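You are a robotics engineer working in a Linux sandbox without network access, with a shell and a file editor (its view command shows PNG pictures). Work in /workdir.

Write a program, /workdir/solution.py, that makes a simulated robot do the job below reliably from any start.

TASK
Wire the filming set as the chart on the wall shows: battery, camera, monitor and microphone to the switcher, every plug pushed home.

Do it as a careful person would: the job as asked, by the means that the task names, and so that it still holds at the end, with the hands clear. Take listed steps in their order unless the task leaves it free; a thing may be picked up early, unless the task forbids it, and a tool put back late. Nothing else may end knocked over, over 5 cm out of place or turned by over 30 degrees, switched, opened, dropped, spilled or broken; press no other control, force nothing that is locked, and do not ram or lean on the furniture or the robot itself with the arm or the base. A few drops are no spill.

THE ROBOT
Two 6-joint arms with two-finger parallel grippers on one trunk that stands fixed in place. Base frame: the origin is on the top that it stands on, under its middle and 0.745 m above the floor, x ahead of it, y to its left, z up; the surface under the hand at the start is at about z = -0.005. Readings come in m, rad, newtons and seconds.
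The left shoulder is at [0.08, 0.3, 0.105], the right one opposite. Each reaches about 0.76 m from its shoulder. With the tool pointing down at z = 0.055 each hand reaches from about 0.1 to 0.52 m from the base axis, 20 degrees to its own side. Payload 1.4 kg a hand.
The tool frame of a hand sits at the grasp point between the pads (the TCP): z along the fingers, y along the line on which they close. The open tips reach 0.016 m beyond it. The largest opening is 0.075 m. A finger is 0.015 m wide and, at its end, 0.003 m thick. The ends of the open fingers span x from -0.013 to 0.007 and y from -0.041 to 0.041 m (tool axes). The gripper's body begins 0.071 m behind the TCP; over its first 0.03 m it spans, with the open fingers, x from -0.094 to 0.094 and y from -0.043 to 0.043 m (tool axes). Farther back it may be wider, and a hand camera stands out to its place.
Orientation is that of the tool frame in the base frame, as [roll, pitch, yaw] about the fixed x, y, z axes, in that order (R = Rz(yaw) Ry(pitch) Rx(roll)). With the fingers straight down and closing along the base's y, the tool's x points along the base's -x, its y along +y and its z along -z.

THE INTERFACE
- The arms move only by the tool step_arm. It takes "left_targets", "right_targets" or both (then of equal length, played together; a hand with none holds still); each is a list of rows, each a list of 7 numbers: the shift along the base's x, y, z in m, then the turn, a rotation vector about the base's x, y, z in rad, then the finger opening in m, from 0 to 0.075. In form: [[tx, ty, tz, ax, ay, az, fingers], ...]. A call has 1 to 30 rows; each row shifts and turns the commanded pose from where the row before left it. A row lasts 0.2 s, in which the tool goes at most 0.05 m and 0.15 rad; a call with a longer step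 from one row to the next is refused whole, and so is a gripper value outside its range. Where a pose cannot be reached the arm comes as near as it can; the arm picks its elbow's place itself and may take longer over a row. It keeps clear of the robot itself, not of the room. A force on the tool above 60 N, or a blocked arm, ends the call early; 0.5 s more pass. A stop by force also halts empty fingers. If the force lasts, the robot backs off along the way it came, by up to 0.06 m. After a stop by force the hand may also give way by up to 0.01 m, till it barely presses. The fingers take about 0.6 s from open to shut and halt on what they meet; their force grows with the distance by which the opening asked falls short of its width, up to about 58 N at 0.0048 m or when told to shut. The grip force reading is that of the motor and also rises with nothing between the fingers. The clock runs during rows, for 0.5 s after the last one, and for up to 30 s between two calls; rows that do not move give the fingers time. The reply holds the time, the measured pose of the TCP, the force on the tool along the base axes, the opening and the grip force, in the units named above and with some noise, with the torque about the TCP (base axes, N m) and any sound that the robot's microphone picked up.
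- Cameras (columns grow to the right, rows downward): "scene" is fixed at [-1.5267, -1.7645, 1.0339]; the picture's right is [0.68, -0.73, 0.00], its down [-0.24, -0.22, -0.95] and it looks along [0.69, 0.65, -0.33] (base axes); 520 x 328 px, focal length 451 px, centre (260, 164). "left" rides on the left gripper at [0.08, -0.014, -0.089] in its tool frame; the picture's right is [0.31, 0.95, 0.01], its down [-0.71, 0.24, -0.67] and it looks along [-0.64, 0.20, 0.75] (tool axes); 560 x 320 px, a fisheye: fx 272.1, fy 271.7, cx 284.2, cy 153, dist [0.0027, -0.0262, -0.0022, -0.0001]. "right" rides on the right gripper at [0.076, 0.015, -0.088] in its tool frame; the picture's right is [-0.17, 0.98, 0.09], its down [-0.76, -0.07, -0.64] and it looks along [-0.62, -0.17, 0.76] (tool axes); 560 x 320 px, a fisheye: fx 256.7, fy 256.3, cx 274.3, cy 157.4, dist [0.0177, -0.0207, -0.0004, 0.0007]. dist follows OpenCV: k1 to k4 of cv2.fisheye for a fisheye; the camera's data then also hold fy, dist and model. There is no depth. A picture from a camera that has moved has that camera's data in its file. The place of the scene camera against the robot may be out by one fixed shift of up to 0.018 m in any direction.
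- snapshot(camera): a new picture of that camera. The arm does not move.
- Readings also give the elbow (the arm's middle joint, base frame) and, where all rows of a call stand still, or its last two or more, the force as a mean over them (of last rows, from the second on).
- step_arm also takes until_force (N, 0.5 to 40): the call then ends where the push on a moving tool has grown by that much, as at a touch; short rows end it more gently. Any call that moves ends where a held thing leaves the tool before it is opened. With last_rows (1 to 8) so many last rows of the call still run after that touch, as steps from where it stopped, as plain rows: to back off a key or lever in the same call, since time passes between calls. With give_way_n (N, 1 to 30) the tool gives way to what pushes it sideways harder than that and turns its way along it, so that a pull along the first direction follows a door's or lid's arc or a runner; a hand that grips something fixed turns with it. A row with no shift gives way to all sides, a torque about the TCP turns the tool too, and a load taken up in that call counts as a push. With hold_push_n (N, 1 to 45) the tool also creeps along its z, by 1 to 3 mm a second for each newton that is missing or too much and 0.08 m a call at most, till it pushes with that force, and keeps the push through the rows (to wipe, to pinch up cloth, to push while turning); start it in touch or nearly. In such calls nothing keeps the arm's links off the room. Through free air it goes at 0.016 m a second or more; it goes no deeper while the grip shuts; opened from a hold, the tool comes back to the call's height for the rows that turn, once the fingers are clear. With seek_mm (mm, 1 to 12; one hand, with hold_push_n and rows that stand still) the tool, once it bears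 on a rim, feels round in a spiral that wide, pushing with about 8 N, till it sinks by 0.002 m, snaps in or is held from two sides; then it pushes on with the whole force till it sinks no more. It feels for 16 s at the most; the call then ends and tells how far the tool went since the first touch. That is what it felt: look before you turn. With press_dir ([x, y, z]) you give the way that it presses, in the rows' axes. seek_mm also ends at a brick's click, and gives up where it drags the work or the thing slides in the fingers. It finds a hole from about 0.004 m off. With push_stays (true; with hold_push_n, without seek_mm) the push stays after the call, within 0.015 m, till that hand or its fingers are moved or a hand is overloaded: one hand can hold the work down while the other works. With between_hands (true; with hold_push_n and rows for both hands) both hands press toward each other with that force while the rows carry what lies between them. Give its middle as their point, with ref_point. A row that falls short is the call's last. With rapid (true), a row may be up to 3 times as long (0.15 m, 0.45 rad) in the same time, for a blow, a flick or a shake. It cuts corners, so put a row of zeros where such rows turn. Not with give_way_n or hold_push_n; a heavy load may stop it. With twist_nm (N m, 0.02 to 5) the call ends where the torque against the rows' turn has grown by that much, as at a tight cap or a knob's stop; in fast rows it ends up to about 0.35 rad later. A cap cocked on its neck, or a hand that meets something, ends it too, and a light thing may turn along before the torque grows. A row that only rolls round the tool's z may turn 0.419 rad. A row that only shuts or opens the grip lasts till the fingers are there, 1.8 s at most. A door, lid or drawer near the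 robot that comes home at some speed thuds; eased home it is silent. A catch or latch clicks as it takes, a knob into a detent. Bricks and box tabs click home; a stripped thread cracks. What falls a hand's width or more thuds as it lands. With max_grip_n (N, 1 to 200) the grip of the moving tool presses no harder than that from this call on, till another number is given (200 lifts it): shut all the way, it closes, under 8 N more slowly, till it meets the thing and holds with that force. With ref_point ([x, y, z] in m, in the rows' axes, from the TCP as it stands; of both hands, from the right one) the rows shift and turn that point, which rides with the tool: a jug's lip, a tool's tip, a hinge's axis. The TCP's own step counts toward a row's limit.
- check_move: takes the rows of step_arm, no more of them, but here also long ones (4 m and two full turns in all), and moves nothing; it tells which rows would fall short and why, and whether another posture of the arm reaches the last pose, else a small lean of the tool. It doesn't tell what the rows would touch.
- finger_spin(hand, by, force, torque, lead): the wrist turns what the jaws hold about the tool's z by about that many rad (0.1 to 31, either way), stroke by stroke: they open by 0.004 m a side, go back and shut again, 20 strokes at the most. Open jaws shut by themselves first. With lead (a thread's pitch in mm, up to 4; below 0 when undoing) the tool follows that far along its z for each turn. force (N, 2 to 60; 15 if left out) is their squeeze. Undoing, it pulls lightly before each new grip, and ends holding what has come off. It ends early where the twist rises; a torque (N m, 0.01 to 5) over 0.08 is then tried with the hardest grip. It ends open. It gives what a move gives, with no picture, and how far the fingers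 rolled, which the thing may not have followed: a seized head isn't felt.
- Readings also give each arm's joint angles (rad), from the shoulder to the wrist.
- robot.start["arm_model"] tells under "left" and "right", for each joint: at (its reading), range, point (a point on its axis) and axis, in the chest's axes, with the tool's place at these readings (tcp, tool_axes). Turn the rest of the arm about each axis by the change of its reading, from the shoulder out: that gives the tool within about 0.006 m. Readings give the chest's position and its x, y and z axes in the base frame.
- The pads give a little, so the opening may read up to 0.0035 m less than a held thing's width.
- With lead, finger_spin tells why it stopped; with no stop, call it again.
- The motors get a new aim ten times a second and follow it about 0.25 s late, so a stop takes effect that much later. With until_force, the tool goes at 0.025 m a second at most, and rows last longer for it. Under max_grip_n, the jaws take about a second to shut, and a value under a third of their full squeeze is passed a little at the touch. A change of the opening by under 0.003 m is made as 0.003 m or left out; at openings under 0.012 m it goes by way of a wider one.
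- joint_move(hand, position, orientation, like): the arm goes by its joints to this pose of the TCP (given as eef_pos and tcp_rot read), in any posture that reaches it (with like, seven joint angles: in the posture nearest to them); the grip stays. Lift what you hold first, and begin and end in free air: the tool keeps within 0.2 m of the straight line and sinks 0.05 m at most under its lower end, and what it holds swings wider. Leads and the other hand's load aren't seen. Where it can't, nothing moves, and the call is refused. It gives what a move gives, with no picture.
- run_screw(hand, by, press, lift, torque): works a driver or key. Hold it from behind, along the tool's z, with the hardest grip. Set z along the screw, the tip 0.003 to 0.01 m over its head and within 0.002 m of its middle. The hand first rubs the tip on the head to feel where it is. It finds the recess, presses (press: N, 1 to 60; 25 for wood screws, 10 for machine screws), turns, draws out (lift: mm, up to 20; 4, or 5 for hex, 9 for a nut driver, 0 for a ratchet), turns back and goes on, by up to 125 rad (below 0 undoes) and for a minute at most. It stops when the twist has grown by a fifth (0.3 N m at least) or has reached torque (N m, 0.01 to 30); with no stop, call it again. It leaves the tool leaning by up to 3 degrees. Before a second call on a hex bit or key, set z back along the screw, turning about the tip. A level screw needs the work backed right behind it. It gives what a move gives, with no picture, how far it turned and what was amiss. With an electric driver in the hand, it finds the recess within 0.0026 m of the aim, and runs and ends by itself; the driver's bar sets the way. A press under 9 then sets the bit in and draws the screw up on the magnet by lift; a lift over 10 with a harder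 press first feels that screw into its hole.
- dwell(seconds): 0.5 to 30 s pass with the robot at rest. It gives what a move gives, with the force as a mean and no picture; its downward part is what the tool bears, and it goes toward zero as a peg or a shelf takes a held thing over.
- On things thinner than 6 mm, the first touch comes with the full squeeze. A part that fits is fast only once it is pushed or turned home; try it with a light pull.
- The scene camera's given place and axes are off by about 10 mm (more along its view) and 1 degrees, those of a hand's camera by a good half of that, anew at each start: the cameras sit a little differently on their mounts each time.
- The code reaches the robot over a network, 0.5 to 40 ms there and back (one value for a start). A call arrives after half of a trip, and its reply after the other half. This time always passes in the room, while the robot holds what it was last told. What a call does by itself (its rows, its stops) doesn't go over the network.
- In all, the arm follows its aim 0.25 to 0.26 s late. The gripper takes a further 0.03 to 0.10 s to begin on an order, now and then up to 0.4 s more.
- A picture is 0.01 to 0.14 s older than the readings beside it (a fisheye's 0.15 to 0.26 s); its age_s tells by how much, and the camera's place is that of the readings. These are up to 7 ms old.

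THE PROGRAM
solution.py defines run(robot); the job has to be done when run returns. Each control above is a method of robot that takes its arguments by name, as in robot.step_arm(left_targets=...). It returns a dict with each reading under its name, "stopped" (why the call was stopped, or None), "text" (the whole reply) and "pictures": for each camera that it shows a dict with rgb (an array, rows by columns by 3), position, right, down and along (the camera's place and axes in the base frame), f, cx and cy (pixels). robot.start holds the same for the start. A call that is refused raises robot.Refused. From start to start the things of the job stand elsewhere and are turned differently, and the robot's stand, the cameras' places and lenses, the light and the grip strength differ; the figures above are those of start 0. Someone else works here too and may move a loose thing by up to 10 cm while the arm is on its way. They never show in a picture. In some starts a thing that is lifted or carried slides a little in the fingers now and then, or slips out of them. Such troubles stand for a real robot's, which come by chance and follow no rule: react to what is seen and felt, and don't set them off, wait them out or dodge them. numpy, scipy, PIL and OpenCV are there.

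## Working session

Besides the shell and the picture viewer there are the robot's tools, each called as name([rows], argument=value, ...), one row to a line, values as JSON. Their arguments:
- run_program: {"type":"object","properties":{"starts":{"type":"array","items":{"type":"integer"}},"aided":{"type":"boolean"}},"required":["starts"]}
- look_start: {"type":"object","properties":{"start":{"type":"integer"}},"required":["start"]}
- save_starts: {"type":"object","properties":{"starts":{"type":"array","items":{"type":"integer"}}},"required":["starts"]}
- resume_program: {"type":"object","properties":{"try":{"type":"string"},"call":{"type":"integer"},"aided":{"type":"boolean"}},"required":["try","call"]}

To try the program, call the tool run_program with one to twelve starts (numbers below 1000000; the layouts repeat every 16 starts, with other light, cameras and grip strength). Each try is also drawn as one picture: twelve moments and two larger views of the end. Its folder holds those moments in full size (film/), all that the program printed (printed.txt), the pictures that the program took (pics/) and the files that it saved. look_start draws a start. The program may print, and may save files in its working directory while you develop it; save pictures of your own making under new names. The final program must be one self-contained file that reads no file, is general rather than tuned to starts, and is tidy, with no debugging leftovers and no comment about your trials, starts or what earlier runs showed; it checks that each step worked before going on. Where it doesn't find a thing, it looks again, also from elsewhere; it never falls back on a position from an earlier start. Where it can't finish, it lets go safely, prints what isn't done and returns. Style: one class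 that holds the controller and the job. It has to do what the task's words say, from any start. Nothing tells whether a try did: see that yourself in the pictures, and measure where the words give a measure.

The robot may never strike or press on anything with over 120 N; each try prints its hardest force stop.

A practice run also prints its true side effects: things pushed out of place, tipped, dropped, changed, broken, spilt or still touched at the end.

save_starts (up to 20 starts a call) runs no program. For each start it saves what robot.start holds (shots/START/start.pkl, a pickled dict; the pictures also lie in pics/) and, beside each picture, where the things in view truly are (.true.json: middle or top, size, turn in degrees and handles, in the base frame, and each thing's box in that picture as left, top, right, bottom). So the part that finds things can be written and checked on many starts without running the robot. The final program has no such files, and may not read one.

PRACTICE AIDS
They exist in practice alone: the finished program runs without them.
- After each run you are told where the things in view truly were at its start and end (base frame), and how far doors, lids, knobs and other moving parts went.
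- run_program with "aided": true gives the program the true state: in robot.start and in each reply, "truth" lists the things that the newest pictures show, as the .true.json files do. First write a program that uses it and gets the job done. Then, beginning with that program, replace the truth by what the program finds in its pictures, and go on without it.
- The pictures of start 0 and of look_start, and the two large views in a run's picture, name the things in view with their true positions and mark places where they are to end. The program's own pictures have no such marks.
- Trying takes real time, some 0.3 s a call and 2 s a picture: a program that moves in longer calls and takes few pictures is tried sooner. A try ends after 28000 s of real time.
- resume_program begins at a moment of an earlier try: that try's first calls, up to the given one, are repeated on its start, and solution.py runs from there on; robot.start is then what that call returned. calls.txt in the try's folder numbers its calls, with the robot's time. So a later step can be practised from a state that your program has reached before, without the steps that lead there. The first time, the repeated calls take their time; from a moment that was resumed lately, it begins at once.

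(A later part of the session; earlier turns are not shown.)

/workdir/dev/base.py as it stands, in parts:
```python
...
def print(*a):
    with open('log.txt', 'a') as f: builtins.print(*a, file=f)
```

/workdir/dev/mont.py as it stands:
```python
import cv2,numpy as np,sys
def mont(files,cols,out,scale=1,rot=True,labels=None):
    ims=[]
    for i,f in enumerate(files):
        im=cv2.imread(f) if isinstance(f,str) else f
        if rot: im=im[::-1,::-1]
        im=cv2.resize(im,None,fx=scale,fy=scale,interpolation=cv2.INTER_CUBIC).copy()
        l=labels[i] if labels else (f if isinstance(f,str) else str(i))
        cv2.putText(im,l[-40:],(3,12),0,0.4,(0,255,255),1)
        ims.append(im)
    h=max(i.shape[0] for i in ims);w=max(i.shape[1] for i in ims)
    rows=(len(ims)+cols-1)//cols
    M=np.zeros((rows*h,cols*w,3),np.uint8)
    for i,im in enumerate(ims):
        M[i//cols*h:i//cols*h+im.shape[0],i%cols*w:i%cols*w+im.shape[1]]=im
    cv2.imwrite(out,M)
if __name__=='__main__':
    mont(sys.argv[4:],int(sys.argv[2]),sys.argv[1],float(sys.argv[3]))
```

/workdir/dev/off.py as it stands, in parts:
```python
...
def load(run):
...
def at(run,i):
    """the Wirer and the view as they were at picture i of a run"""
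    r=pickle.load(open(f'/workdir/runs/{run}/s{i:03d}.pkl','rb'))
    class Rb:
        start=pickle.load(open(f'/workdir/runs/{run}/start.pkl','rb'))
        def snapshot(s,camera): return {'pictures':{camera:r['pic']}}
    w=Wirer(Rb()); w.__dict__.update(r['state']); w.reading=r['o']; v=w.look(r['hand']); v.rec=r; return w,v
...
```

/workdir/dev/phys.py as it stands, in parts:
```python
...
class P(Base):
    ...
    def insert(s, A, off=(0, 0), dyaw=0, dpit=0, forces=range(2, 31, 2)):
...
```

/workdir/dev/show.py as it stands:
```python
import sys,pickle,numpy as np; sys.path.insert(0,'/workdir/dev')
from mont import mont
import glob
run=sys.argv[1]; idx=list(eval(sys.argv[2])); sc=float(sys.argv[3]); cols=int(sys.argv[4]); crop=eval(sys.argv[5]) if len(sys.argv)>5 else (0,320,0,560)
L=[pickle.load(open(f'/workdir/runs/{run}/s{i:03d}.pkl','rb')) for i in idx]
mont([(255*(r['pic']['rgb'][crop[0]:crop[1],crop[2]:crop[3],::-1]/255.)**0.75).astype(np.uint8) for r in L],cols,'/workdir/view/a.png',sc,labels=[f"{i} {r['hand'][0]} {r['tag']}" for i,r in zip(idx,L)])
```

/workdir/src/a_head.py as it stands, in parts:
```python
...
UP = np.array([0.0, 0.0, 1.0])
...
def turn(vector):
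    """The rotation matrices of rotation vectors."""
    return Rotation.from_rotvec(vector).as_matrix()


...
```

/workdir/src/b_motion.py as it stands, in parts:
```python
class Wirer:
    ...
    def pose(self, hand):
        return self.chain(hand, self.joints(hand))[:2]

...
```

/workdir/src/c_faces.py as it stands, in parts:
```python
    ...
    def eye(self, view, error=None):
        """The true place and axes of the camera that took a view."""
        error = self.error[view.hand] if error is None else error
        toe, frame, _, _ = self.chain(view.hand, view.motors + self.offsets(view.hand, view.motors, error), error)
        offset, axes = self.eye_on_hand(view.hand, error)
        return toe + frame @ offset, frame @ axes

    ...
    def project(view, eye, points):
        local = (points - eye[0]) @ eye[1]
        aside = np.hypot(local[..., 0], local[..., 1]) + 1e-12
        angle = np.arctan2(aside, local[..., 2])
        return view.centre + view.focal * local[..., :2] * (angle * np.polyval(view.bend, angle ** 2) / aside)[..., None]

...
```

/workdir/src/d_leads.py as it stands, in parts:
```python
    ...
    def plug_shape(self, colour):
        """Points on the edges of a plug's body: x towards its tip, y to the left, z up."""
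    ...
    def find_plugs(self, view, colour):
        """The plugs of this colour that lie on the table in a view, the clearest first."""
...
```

```bash
cd /workdir; for n in 0 2 3 10; do echo "=== $n"; cut -c1-260 runs/018_start$n/log.txt; done
```

```text
=== 0
cal k 1.032 table -7.4 mic[315 -342]<-24> cam[452 192]<-6> mon[374 -224]<-11> swi[426 -5]<-10> bat[459 309]<25>
cal k 1.031 table -6.4 mic[315 -341]<-25> cam[452 193]<-6> mon[373 -224]<-11> swi[426 -5]<-10> bat[458 309]<26>
 search #30 w[302 148]<81>1.12 w[210 -286]<-113>1.05 r[226 -84]<-111>1.11 r[376 336]<58>1.11 b[426 203]<66>1.10 b[320 -214]<-86>1.07 y[232 278]<67>1.09 y[131 -149]<-94>1.07
DO call 70 #30 t146 left red [376 336] <58> way <0 43 0>  ('camera', 'VIDEO') cost 0.8
  take False  None
  ==> -
 search #38 w[302 147]<80>1.14 w[209 -293]<-108>1.06 r[226 -84]<-112>1.10 r[376 336]<56>1.10 b[427 204]<68>1.09 b[320 -214]<-87>1.07 y[234 276]<69>1.10 y[132 -149]<-95>1.08
DO call 88 #38 t189 left red [226 -84] <-112> way <0 37 0>  ('switcher', 'OUT') cost 0.9
  take False  None
  ==> -
 search #49 w[302 147]<81>1.13 w[210 -294]<-108>1.06 r[226 -84]<-112>1.10 r[376 337]<57>1.10 b[426 204]<68>1.10 b[320 -214]<-86>1.07 y[233 275]<68>1.09 y[132 -149]<-95>1.08
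DO call 113 #49 t255 left red [226 -84] <-112> way <0 37 0>  ('switcher', 'IN 2') cost 0.9
  take False  None
  ==> -
 search #60 w[303 146]<73>1.12 w[210 -293]<-108>1.06 r[226 -84]<-112>1.11 r[376 337]<62>1.10 b[428 205]<70>1.11 b[320 -214]<-86>1.08 y[234 276]<69>1.09 y[131 -149]<-96>1.06
DO call 138 #60 t318 left blue [320 -214] <-86> way <0 37 0>  ('switcher', 'OUT') cost 1.1
  take False  None
  ==> -
 search #71 w[303 149]<79>1.13 w[210 -287]<-109>1.06 r[376 337]<55>1.10 r[226 -84]<-112>1.10 b[425 202]<67>1.09 b[319 -214]<-86>1.07 y[235 279]<69>1.09 y[131 -149]<-95>1.05
DO call 162 #71 t379 left blue [319 -214] <-86> way <0 37 0>  ('switcher', 'IN 2') cost 1.2
  take False  None
  ==> -
 search #82 w[303 147]<83>1.13 w[211 -286]<-110>1.06 r[226 -84]<-111>1.11 r[372 334]<55>1.10 b[427 205]<75>1.11 b[320 -214]<-86>1.07 y[234 275]<69>1.09 y[131 -148]<-95>1.07
DO call 186 #82 t440 left yellow [131 -148] <-95> way <0 37 0>  ('switcher', 'MIC') cost 1.2
  take False  None
  ==> -
END seated 0 calls 189 pics 83 t 457 real 458
=== 2
cal k 0.986 table -5.1 mon[412 -224]<-0> mic[361 -368]<-7> cam[393 200]<7> bat[379 375]<-17> swi[404 1]<2>
cal k 0.980 table -3.2 mon[412 -224]<-0> mic[361 -367]<-7> cam[392 199]<7> bat[378 374]<-16> swi[403 0]<2>
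 search #28 w[388 -147]<-94>1.09 w[240 254]<134>1.08 r[235 -115]<-50>1.12 r[161 308]<107>1.09 b[296 285]<112>1.10 b[296 -145]<-103>1.07 y[153 119]<109>1.11 y[161 -333]<-91>1.08
DO call 65 #28 t129 left blue [296 -145] <-103> way <0 37 0>  ('switcher', 'OUT') cost 0.8
  take True [0.4 0.2 0.2] shut[18.5] <0 37 0>[37]
    ! 93 snap None ['push', 'push', 'press', 'press']
    #29 q0.58[3.0 0.3 0.5]<-0 2> sight15[-0.0 0.4 -0.4] #30 q0.58[2.6 0.1 0.6]<-0 2> 
   push [-4.4 0.5 0.3] true[-5.3 0.3 0.5]<2 -1> SNAP ['14[15.1 1.1 0.6][8.3 0.3 1.4]<0 1>F[-12 -1 -2]']
  ==> SEATED
 search #32 b[315 331]<105>1.10
DO call 98 #32 t176 left blue [315 331] <105> way <-180 32 20>  to [250 175]<89> cost 3.8
    ! 106 None stopped in row 1 (left hand): the force on the tool passed its limit at 60 N (the readings ['take', 'take', 'fingers', 'fingers']
  take False [-1.8 1.2 2.8] shut[9.9] None
  ==> -
 search #34 b[323 334]<96>1.10
DO call 110 #34 t194 left blue [324 262] <72> way <0 32 0> cord to [249 -267]<-54> cost 4.9
  take True [-0.5 -1.0 1.4] shut[1.9] <0 32 0>[23]
  ==> -
 search #45 b[284 -328]<-57>1.08
DO call 146 #45 t264 right blue [284 -328] <-57> way <0 37 0>  ('monitor', 'VIDEO') cost 0.8
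  take True [0.5 -2.1 2.0] shut[18.5] <0 37 0>[37]
    ! 173 snap None ['push', 'push', 'press', 'press']
    #46 q0.64[0.5 -0.3 -0.3]<0 0> sight2[-0.0 1.3 0.5] #47 q0.64[0.4 -0.3 -0.3]<0 -0> 
   push [-4.7 -0.1 -0.9] true[-1.5 0.1 -2.1]<-2 0> SNAP ['10[11.2 -0.9 4.0][7.5 -0.8 3.8]<-1 2>F[-5 -0 -3]']
  ==> SEATED
 search #52 w[407 -151]<-75>1.12 w[198 143]<89>1.10 r[160 308]<102>1.09 r[233 -114]<-62>1.04 y[152 118]<109>1.11 y[161 -333]<-92>1.08
DO call 185 #52 t319 right yellow [152 118] <109> way <0 37 0>  ('switcher', 'MIC') cost 1.2
  take True [0.1 1.2 4.7] shut[11.2] <0 37 0>[31]
    ! 219 snap None ['push', 'push', 'press', 'press']
    #53 q0.63[0.3 -0.6 1.1]<0 2> sight13[0.0 0.5 -0.1] #54 q0.62[-0.1 -0.5 1.2]<0 2> 
   push [-4.6 -0.1 -1.0] true[-5.3 0.2 -1.1]<0 0> SNAP ['8[32.0 -2.1 0.7][26.7 -0.0 0.3]<-1 -1>F[-9 -0 -2]']
  ==> SEATED
 search #58 y[158 -371]<-84>1.09
DO call 228 #58 t384 right yellow [158 -371] <-84> way <0 3 0>  to [250 -350]<-61> cost 3.4
  take False [-0.2 -0.1 5.2] None
  ==> -
 search #62 y[159 -370]<-82>1.08
DO call 241 #62 t406 right yellow [159 -370] <-82> way <0 3 0>  to [250 -350]<-61> cost 3.4
  take True [-1.0 -0.8 5.0] shut[11.6] <0 3 0>[31]
  ==> -
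 search #73 y[255 -356]<-54>1.09
DO call 276 #73 t471 right yellow [255 -356] <-54> way <0 37 0>  ('microphone', 'SOUND') cost 0.6
  take True [-1.6 -1.2 2.1] shut[11.6] <0 37 0>[31]
    ! 306 snap None ['push', 'push', 'press', 'press']
    #74 q0.65[-0.6 -0.6 -0.7]<0 0> sight3[-0.0 -0.6 -0.1] #75 q0.63[-0.8 -0.5 -0.5]<0 1> 
   push [-4.5 -0.5 0.1] true[-7.8 0.6 0.9]<0 0> SNAP ['8[31.6 -0.2 0.6][25.5 -0.3 0.9]<0 0>F[-6 1 -2]']
  ==> SEATED
 search #80 w[408 -152]<-77>1.12 w[198 144]<90>1.09 r[160 307]<98>1.08 r[234 -115]<-63>1.02
DO call 318 #80 t528 left red [160 307] <98> way <-180 3 -20>  to [250 350]<71> cost 3.3
  take False [1.4 -0.5 6.6] None
  ==> -
 search #86 w[410 -154]<-75>1.13 w[198 143]<89>1.11 r[160 308]<99>1.08 r[234 -114]<-65>1.04
DO call 336 #86 t562 right white [198 108] <93> way <0 32 0> cord to [241 141]<76> cost 3.8
  take True [-1.2 0.9 3.7] shut[2.6] <0 32 0>[14]
  ==> -
 search #97 w[256 179]<67>1.13 w[409 -152]<-69>1.12 r[234 -115]<-56>1.10 r[159 299]<105>1.09
DO call 371 #97 t629 right white [256 179] <67> way <0 37 0>  ('switcher', '12 V') cost 0.8
  take True [0.9 1.6 1.9] shut[11.6] <0 37 0>[31]
    ! 396 snap None ['push', 'push', 'press', 'press']
    #98 q0.64[-0.9 -0.3 1.3]<-0 1> sight13[0.0 -0.5 -0.3] #99 q0.65[-0.4 -0.3 1.2]<0 1> 
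   push [-3.2 0.8 1.8] true[-1.2 0.8 1.9]<0 0> SNAP ['6[8.5 -1.4 1.3][7.7 0.3 0.9]<0 0>F[-5 -0 -2]']
  ==> SEATED
 search #104 w[409 -146]<-70>1.11
DO call 408 #104 t685 left white [250 -10] <-50> way <0 32 0> cord to [221 -115]<-95> cost 5.3
  take False [-0.8 0.7 2.8] shut[1.5] None
  ==> -
 search #106 w[409 -147]<-71>1.12
DO call 420 #106 t702 right white [250 -12] <-47> way <-180 3 0> cord to [221 -115]<-96> cost 5.3
  take True [-0.3 1.9 3.9] shut[2.7] <-180 3 0>[23]
  ==> -
 search #117 w[361 81]<13>1.12
DO call 455 #117 t775 left white [361 81] <13> way <0 43 0>  ('battery', '12 V') cost 1.9
    ! 457 None stopped in row 14 (left hand): the force on the tool passed its limit at 60 N (the reading ['take', 'take', 'travel', 'travel']
    NO TRAVEL #117 left [161 381 221] [353 79 47] <-48 7 118 31 36 -52> at [344 77 63] take
  take False  None
  ==> -
 search #127 w[359 81]<14>1.12
DO call 479 #127 t828 left white [359 81] <14> way <0 43 0>  ('battery', '12 V') cost 1.7
  take False  None
  ==> -
 search #138 w[395 -116]<-23>1.12
DO call 503 #138 t880 left white [294 -106] <13> way <0 32 0> cord to [220 -130]<-131> cost 7.3
  take False [0.8 -0.2 7.8] None
  ==> -
 search #151 w[395 -121]<-25>1.11
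DO call 537 #151 t944 right white [294 -107] <11> way <0 32 0> cord to [265 -223]<-71> cost 6.5
  take False [3.8 0.2 6.7] None
  ==> -
END seated 5 calls 547 pics 152 t 962 real 1300
=== 3
cal k 1.016 table -8.7 mon[436 -180]<5> mic[404 -362]<9> cam[411 241]<2> bat[344 412]<-14> swi[377 41]<6>
cal k 0.997 table -5.0 mon[433 -178]<5> mic[402 -357]<8> cam[406 238]<2> bat[341 408]<-14> swi[373 40]<6>
 search #28 w[310 -287]<-94>1.06 w[307 150]<112>1.03 r[254 393]<91>1.09 r[261 -51]<-89>1.05 b[353 245]<90>1.05 b[390 -183]<-76>1.00 y[231 -154]<-92>1.08 y[210 280]<123>1.07
DO call 65 #28 t130 left yellow [231 -154] <-92> way <0 37 0>  ('switcher', 'MIC') cost 0.9
  take True [-0.2 -0.2 -2.9] shut[12.1] <0 37 0>[31]
    #29 q0.65[-2.6 0.5 1.8]<0 1> sight15[0.0 -0.2 -0.3] #30 q0.64[-2.5 0.5 2.0]<0 1> 
   push [-3.9 0.0 0.2] true[-2.9 1.1 3.3]<0 0>  ['18[68.3 1.7 -1.6][18.3 0.4 -0.3]<-2 -1>F[-19 -2 -1]']
    ! 106 None stopped in row 21 (left hand): the held thing left the tool; the commanded pose is now the ['carry_out', 'lay_down', 'travel', 'travel']
    NO TRAVEL #32 left [329 -15 65] [232 -98 25] <-64 15 111 20 -16 23> at [241 -104 31] lay_down
  ==> -
 search #42 w[310 -290]<-94>1.06 w[308 150]<113>0.98 r[253 392]<88>1.10 r[260 -47]<-86>1.07 b[354 199]<83>0.99 b[376 -239]<-80>0.98 y[210 311]<80>1.10 y[277 -80]<-1>0.86
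DO call 130 #42 t245 right white [308 150] <113> way <0 37 0>  ('switcher', '12 V') cost 0.7
  take False  None
  ==> -
 search #53 w[309 -289]<-94>1.03 w[-20 -570]<105>0.99 r[254 392]<93>1.10 r[260 -48]<-83>1.07 b[355 199]<83>0.98 b[376 -238]<-74>0.97 y[212 313]<80>1.10 y[271 -80]<-16>0.86
DO call 155 #53 t309 right blue [376 -238] <-74> way <0 37 0>  ('monitor', 'VIDEO') cost 0.6
  take False  None
  ==> -
 search #64 w[310 -289]<-93>1.04 w[-12 -597]<-78>0.99 r[254 392]<90>1.10 r[260 -47]<-86>1.08 b[353 200]<83>0.98 b[375 -237]<-82>0.97 y[211 312]<81>1.06 y[291 -87]<-20>0.88
DO call 179 #64 t367 left red [260 -47] <-86> way <0 37 0>  ('switcher', 'OUT') cost 0.8
    ! 184 None stopped in row 2 (left hand): the force on the tool passed its limit at 74 N (the readings ['take', 'take', 'settle', 'shift']
  take False  None
  ==> -
 search #75 w[310 -289]<-94>1.03 w[-11 -598]<-70>0.97 r[253 393]<89>1.10 r[261 -47]<-88>1.07 b[355 199]<82>0.98 b[376 -236]<-82>0.96 y[211 312]<82>1.10 y[291 -85]<-21>0.90
DO call 208 #75 t434 left red [261 -47] <-88> way <0 37 0>  ('switcher', 'IN 2') cost 0.8
    ! 212 None stopped in row 2 (left hand): the force on the tool passed its limit at 72 N (the readings ['take', 'take', 'settle', 'shift']
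  take False  None
  ==> -
 search #86 w[309 -290]<-94>1.05 w[-10 -597]<-77>0.96 r[254 392]<89>1.10 r[260 -47]<-89>1.08 b[354 199]<82>0.98 b[375 -238]<-75>0.97 y[211 313]<80>1.10 y[289 -44]<-21>0.88
DO call 236 #86 t500 left red [254 392] <89> way <0 43 0>  ('camera', 'VIDEO') cost 1.0
  take True [1.0 -0.5 -1.6] shut[18.9] <0 43 0>[38]
    ! 269 snap None ['push', 'push', 'press', 'press']
    #87 q0.59[-1.6 0.6 1.6]<-0 1> sight2[0.0 -0.6 1.2] #88 q0.59[-1.3 0.7 1.5]<-0 1> 
   push [-3.6 -0.4 0.7] true[-3.1 -0.8 2.0]<-1 0> SNAP ['20[14.2 -0.4 1.5][8.9 0.5 -0.4]<-2 -1>F[-22 0 2]']
  ==> SEATED
 search #93 r[256 -82]<-75>1.05
DO call 281 #93 t565 left red [256 -82] <-75> way <0 37 0>  ('switcher', 'IN 2') cost 0.9
  take False [-7.6 -13.5 21.7] None
  ==> -
 search #98 r[254 -83]<-73>1.05
DO call 299 #98 t598 left red [254 -83] <-73> way <0 32 0>  to [215 -35]<-97> cost 2.1
  take False  None
  ==> -
 search #109 r[254 -82]<-72>1.05
DO call 324 #109 t654 right red [254 -82] <-72> way <-180 32 0>  to [215 -35]<-97> cost 2.1
  take False  None
  ==> -
 search #120 r[254 -82]<-73>1.05
DO call 349 #120 t710 left red [254 -82] <-73> way <0 37 0>  ('switcher', 'IN 2') cost 0.9
  take False [-4.8 -11.9 23.1] None
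  ==> -
 search #131 r[254 -82]<-71>1.05
DO call 380 #131 t771 right red [245 -49] <-79> way <-180 32 0> cord to [219 -0]<-97> cost 3.5
  take False [-5.7 8.0 24.1] None
  ==> -
 search #142 r[253 -83]<-74>1.04
DO call 411 #142 t833 left red [253 -83] <-74> way <0 32 0>  to [250 -70]<-90> cost 2.2
  take False  None
  ==> -
END seated 1 calls 415 pics 143 t 848 real 967
=== 10
cal k 1.012 table -7.3 mic[370 -369]<-39> bat[394 363]<18> mon[389 -227]<-5> cam[413 205]<-7> swi[408 -7]<-5>
cal k 0.995 table -6.7 mic[368 -365]<-39> bat[388 357]<18> mon[386 -224]<-4> cam[409 206]<-7> swi[401 -6]<-4>
 search #27 w[370 147]<79>1.12 w[267 -290]<-103>1.06 r[210 -222]<-83>1.04 r[259 143]<21>1.03 b[302 321]<65>1.09 b[299 -124]<-89>1.06 y[210 349]<90>1.09 y[189 -95]<-97>1.06
DO call 63 #27 t126 left blue [299 -124] <-89> way <0 37 0>  ('switcher', 'OUT') cost 0.7
  take True [-1.7 -0.6 1.3] shut[18.8] <0 37 0>[38]
    ! 90 snap None ['push', 'push', 'press', 'press']
    #28 q0.54[1.3 1.1 -0.8]<-1 2> sight15[-0.0 -0.2 -0.0] #29 q0.54[0.8 1.0 -0.7]<-1 1> 
   push [-4.6 -0.5 0.5] true[-0.9 2.0 0.3]<1 0> SNAP ['10[8.3 -0.8 0.9][8.2 0.7 0.3]<1 0>F[-10 -1 2]']
  ==> SEATED
 search #31 b[305 332]<59>1.10
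DO call 95 #31 t171 left blue [305 332] <59> way <0 32 0>  to [285 245]<80> cost 2.6
  take True [-0.1 0.5 2.9] shut[18.8] <0 32 0>[38]
  ==> -
 search #33 b[289 261]<28>1.06
DO call 110 #33 t195 right blue [289 261] <28> way <17 37 0>  ('monitor', 'VIDEO') cost 2.6
  take False  None
  ==> -
 search #44 b[288 262]<36>1.10
DO call 136 #44 t254 right blue [288 262] <36> way <0 32 20>  to [250 245]<88> cost 3.1
  take True [2.1 -1.1 -2.4] shut[19.1] <0 32 20>[38]
  ==> -
 search #55 b[252 266]<56>1.10
DO call 172 #55 t323 right blue [252 266] <56> way <0 37 0>  ('monitor', 'VIDEO') cost 1.8
  take False  None
  ==> -
 search #66 b[252 267]<55>1.10
DO call 196 #66 t375 left blue [229 242] <47> way <0 3 0> cord to [248 210]<87> cost 3.7
  take False [-0.4 -0.6 5.9] None
  ==> -
 search #77 b[253 265]<55>1.10
DO call 225 #77 t433 right blue [230 239] <47> way <0 32 0> cord to [248 210]<87> cost 3.7
  take True [0.3 -0.2 -2.5] shut[2.6] <0 32 0>[23]
  ==> -
END seated 1 calls 242 pics 78 t 468 real 518
```

```bash
cd /workdir; export OMP_NUM_THREADS=1; python dev/show.py 018_start0 "[30,38,49,60,71,82]" 1 2; cat > dev/t14.py <<'E'
import sys; sys.path.insert(0,'/workdir/dev')
from off import *
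for run,i,c in eval(sys.argv[1]):
    w,v=at(run,i); P=w.find_plugs(v,c); print(run,i,v.rec['tag'],v.hand,np.round(w.pose(v.hand)[0]*1e3),[(np.round(p.place[:2]*1e3),round(np.degrees(p.place[2])),round(float(p.score),2),len(p.cord)) for p in P],[np.round(np.array(t['centre'])*1e3) for t in v.rec['truth'] if t['name']==c+' plug'])
E
python dev/t14.py "[('018_start0',30,'red'),('018_start0',38,'red'),('018_start0',60,'blue'),('018_start0',82,'yellow'),('018_start3',42,'white'),('018_start3',53,'blue'),('018_start10',33,'blue'),('018_start10',55,'blue')]"
```

```text
018_start0 30 take left [371. 328.  44.] [] [array([378., 334.,   1.])]
018_start0 38 take left [229. -76.  45.] [(array([222., -91.]), 250, 0.75, 2)] [array([228., -82.,   1.])]
018_start0 60 take left [ 319. -206.   44.] [(array([ 317., -218.]), 268, 0.73, 2)] [array([ 321., -215.,    1.])]
018_start0 82 take left [ 131. -138.   45.] [] [array([ 133., -167.,    2.])]
018_start3 42 take right [309. 142.  47.] [] [array([310., 150.,  -2.]), array([ 310., -287.,   -2.])]
018_start3 53 take right [ 372. -231.   45.] [] [array([360., 205.,  -2.]), array([ 378., -237.,   -2.])]
018_start10 33 take right [283. 256.  44.] [] [array([291., 259.,   2.]), array([386., -27.,  37.])]
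018_start10 55 take right [246. 259.  45.] [] [array([253., 261.,   3.]), array([386., -27.,  37.])]
```

View /workdir/view/a.png

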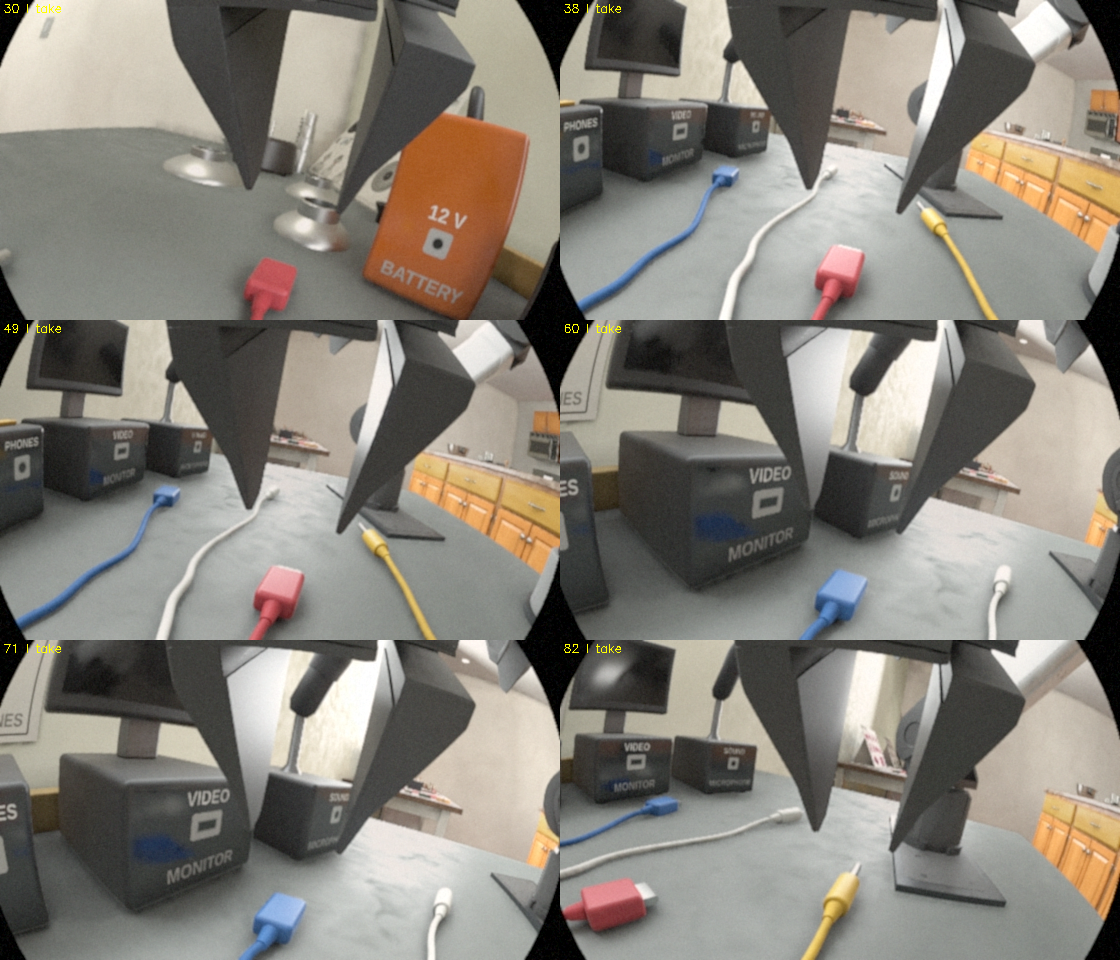

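```bash
cd /workdir; export OMP_NUM_THREADS=1; cat dev/t12.py dev/mont.py; cat > dev/t15.py <<'E'
import sys; sys.path.insert(0,'/workdir/dev')
from off import *
from mont import mont
I=[];L=[]
for run,i,c in eval(sys.argv[1]):
    w,v=at(run,i); P=w.find_plugs(v,c); im=(255*(v.rgb[...,::-1]/255)**0.75); im=im*(0.35+0.65*v.bare[...,None]); im=im.astype(np.uint8).copy()
    cs,_=cv2.findContours(np.uint8(v.paints[c]>0.5),cv2.RETR_LIST,cv2.CHAIN_APPROX_NONE); cv2.drawContours(im,cs,-1,(255,0,255),1)
    for p in P:
        pts=np.r_[p.place[:2],w.table+.0065]+w.plug_shape(c)@turn(-p.place[2]*UP); cv2.polylines(im,[cv2.convexHull(w.project(v,w.eye(v),pts).round().astype(np.int32))],True,(0,255,0),1)
    I.append(im); L.append(f'{run[-2:]} {i} {c} '+' '.join('%.2f'%p.score for p in P))
mont(I,2,'/workdir/view/a.png',float(sys.argv[2]) if len(sys.argv)>2 else 1,labels=L)
E
python dev/t15.py "[('018_start0',38,'red'),('018_start0',82,'yellow'),('018_start3',42,'white'),('018_start3',53,'blue'),('018_start10',33,'blue'),('018_start10',55,'blue')]"
```

```text
from off import *
from mont import mont
COL=dict(red=(0,0,255),blue=(255,80,0),white=(255,255,255),yellow=(0,230,230))
def truth(w,v,col):
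    out=[]
    for t in v.rec['truth']:
        if t['name']==col+' plug': a=d(t['yaw']+90); c=np.array(t['centre'])-ahead(a)*(t['size'][2]/2-.0275*w.scale); out.append(np.r_[c[:2],a])
    return out
def draw(w,v,plugs):
    P=w.paint(v); im=(v.rgb[...,::-1]*(.6+.4*v.bare[...,None])).clip(0,255).astype(np.uint8).copy(); im2=sum(P[c][...,None]*COL[c] for c in P)+40*v.bare[...,None]
    for p in plugs:
        px,_,_=w.outline(v,w.eye(v),np.r_[p.place[:2],w.table+.0065]+w.plug_shape(p.colour)@turn(-p.place[2]*UP),1); cv2.polylines(im,[(px[:,0]*16).astype(np.int32)],True,(0,255,0),1,cv2.LINE_AA,4)
        for c in p.cord: cv2.circle(im,tuple(w.project(v,w.eye(v),np.r_[c[:2],w.table+.003]).round().astype(int)),1,(0,255,0),-1)
    return [im,im2.clip(0,255).astype(np.uint8)]
if __name__=='__main__':
  ims=[];G={c:[] for c in LEADS}
  for run in sys.argv[2:]:
    w,V=load(run); w.error,w.gear,w.table,w.scale,M=pickle.load(open(f'/tmp/cal_{run}.pkl','rb'))
    for i in eval(sys.argv[1]):
        v=[v for v in V if v.tag=='survey'][i]; s=''; A=[]
        for col in LEADS:
            T=truth(w,v,col); F=w.find_plugs(v,col); A+=F
            for p in F:
                e=min((p.place-t for t in T),key=lambda e:length(e[:2]),default=np.ones(3)); a=(np.degrees(e[2])+180)%360-180
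                if length(e[:2])<.012 and abs(a)<20: G[col].append([p.score,e[:2]@ahead(p.place[2])[:2]*1e3,length(e[:2])*1e3,a])
                else: s+=' %s X%.2f/%d'%(col[0],p.score,len(p.cord))
            for t in T:
                px=w.project(v,w.eye(v),np.r_[t[:2],w.table+.006]+np.linspace(-.04,.016,6)[:,None]*ahead(t[2]))
                if w.sample(cv2.erode(v.bare,np.ones((9,9))),px).min()>.9 and not any(length(p.place[:2]-t[:2])<.012 for p in F): s+=f' miss {col[0]}'
        if s: print(run,i,s,end='; '); ims+=draw(w,v,A)
  print()
  for c,g in G.items(): print(c,len(g),np.percentile(np.array(g)[:,0],[0,10,50]),np.mean(g,0),np.std(g,0))
  mont(ims[:16],4,'/workdir/view/a.png',.85)
import cv2,numpy as np,sys
def mont(files,cols,out,scale=1,rot=True,labels=None):
    ims=[]
    for i,f in enumerate(files):
        im=cv2.imread(f) if isinstance(f,str) else f
        if rot: im=im[::-1,::-1]
        im=cv2.resize(im,None,fx=scale,fy=scale,interpolation=cv2.INTER_CUBIC).copy()
        l=labels[i] if labels else (f if isinstance(f,str) else str(i))
        cv2.putText(im,l[-40:],(3,12),0,0.4,(0,255,255),1)
        ims.append(im)
    h=max(i.shape[0] for i in ims);w=max(i.shape[1] for i in ims)
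    rows=(len(ims)+cols-1)//cols
    M=np.zeros((rows*h,cols*w,3),np.uint8)
    for i,im in enumerate(ims):
        M[i//cols*h:i//cols*h+im.shape[0],i%cols*w:i%cols*w+im.shape[1]]=im
    cv2.imwrite(out,M)
if __name__=='__main__':
    mont(sys.argv[4:],int(sys.argv[2]),sys.argv[1],float(sys.argv[3]))
```

View /workdir/view/a.png

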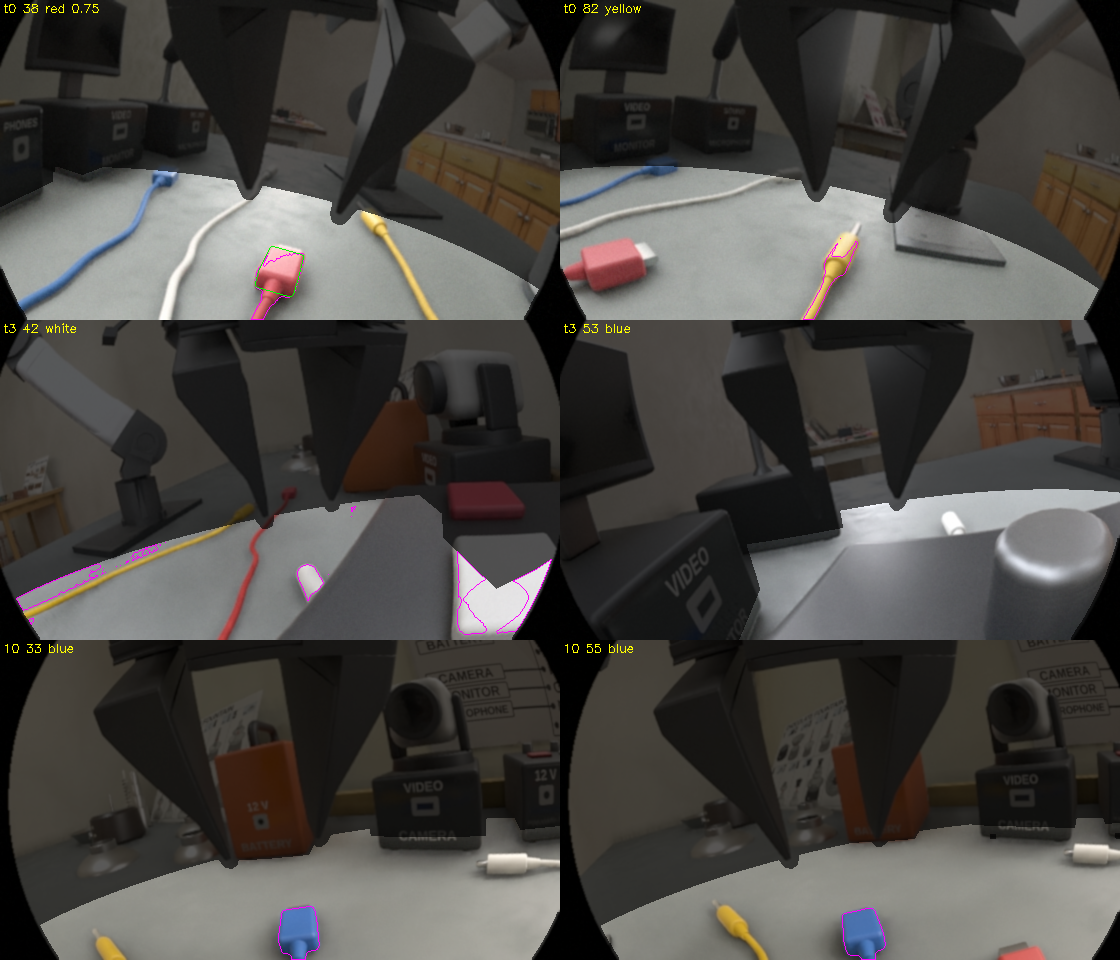

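```bash
cd /workdir; export OMP_NUM_THREADS=1; cat > dev/tr.py <<'E'
import sys,glob,pickle,numpy as np
for run in sys.argv[1:]:
    last={}
    for i,f in enumerate(sorted(glob.glob(f'/workdir/runs/{run}/s[0-9]*.pkl'))):
        r=pickle.load(open(f,'rb'))
        for t in r['truth'] or []:
            if t['name'] in('switcher','battery','camera','monitor','microphone'):
                p=np.r_[np.array(t['centre'])[:2]*1e3,(t['yaw']+270)%360-180]
                if t['name'] in last and np.abs(p-last[t['name']]).max()>3: print(run,i,r['tag'],t['name'],np.round(last[t['name']]),np.round(p))
                last[t['name']]=p
E
python dev/tr.py 018_start3 018_start2 018_start0 018_start10; ls runs; head -30 runs/018_start3/push.txt
```

```text
018_start3 31 plug_in switcher [435.  45.   6.] [419.  49.   0.]
018_start3 32 look_from switcher [419.  49.   0.] [361. -23. -21.]
018_start2 107 look_from switcher [468.   5.   3.] [439. -14.  21.]
002_start8
003_start8
004_start12
004_start6
005_start6
006_start6
007_start6
008_start6
009_start6
010_start6
011_start6
012_start6
013_start12
013_start2
013_start3
014_start6
015_start6
016_start0
016_start1
016_start13
016_start14
016_start15
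016_start4
016_start5
016_start7
016_start9
017_start0
017_start2
017_start3
018_start0
018_start10
018_start2
018_start3
('switcher', 'MIC')
  102
  [-3.9 0.0 0.2] true[-2.9 1.1 3.3]<0 0>
  2[2.0 -0.6 0.8][2.0 1.2 4.3]<1 0>F[-2 -0 -1]
  2[5.3 -0.4 0.8][5.0 0.9 4.3]<1 0>F[-1 -1 -1]
  2[7.0 -0.5 1.0][7.1 1.7 4.3]<1 0>F[-2 -0 -3]
  4[9.8 0.1 0.9][10.1 0.7 4.3]<0 0>F[-5 0 -1]
  4[10.4 0.4 1.0][10.1 0.7 4.3]<0 0>F[-5 -0 0]
  6[11.7 0.6 0.6][11.1 0.6 3.3]<0 0>F[-6 -1 2]
  8[15.9 0.1 0.8][14.1 0.9 3.3]<1 0>F[-5 0 -0]
  8[18.1 0.4 0.6][17.1 0.0 3.3]<0 0>F[-7 -0 0]
  8[19.0 0.6 1.3][17.1 0.0 3.7]<0 -1>F[-8 -0 -0]
  10[20.1 1.0 1.0][17.1 0.0 3.7]<0 -1>F[-9 -0 1]
  12[26.6 -2.2 1.0][17.8 0.8 3.7]<-1 -1>F[-6 -1 -3]
  12[32.3 -3.3 0.7][17.4 -0.6 2.7]<-2 -1>F[-9 -1 1]
  12[33.2 -2.7 0.9][18.4 -0.7 3.7]<-2 -1>F[-14 -1 0]
  14[43.0 -5.0 0.9][18.1 0.1 2.7]<-1 -1>F[-9 -2 -4]
  14[54.2 -5.6 -0.8][17.9 -0.3 1.3]<-2 0>F[-7 -1 -5]
  14[63.8 -5.3 -0.9][19.7 -1.1 0.3]<-1 0>F[-10 -3 -5]
  14[66.1 -1.6 -0.8][18.0 0.6 1.7]<-2 -1>F[-14 -3 -3]
  14[66.8 -1.3 -1.3][19.1 -0.1 0.7]<-1 -1>F[-18 -1 -2]
  16[67.4 0.4 -1.5][19.1 -0.1 -0.3]<-1 -1>F[-18 -2 2]
  18[68.3 1.7 -1.6][18.3 0.4 -0.3]<-2 -1>F[-19 -2 -1]
  0[62.9 -1.6 -2.7][18.3 0.4 -0.3]<-2 -1>F[-4 -1 1]
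('camera', 'VIDEO')
  270
  [-3.6 -0.4 0.7] true[-3.1 -0.8 2.0]<-1 0>
  2[0.1 0.7 -0.4][-0.1 0.1 0.0]<-1 0>F[0 -1 -2]
  4[0.6 0.6 -0.2][-0.1 0.1 0.0]<-1 0>F[-2 0 -2]
  6[1.6 -0.1 0.2][0.9 0.0 -0.4]<-1 -1>F[-4 0 -3]
```

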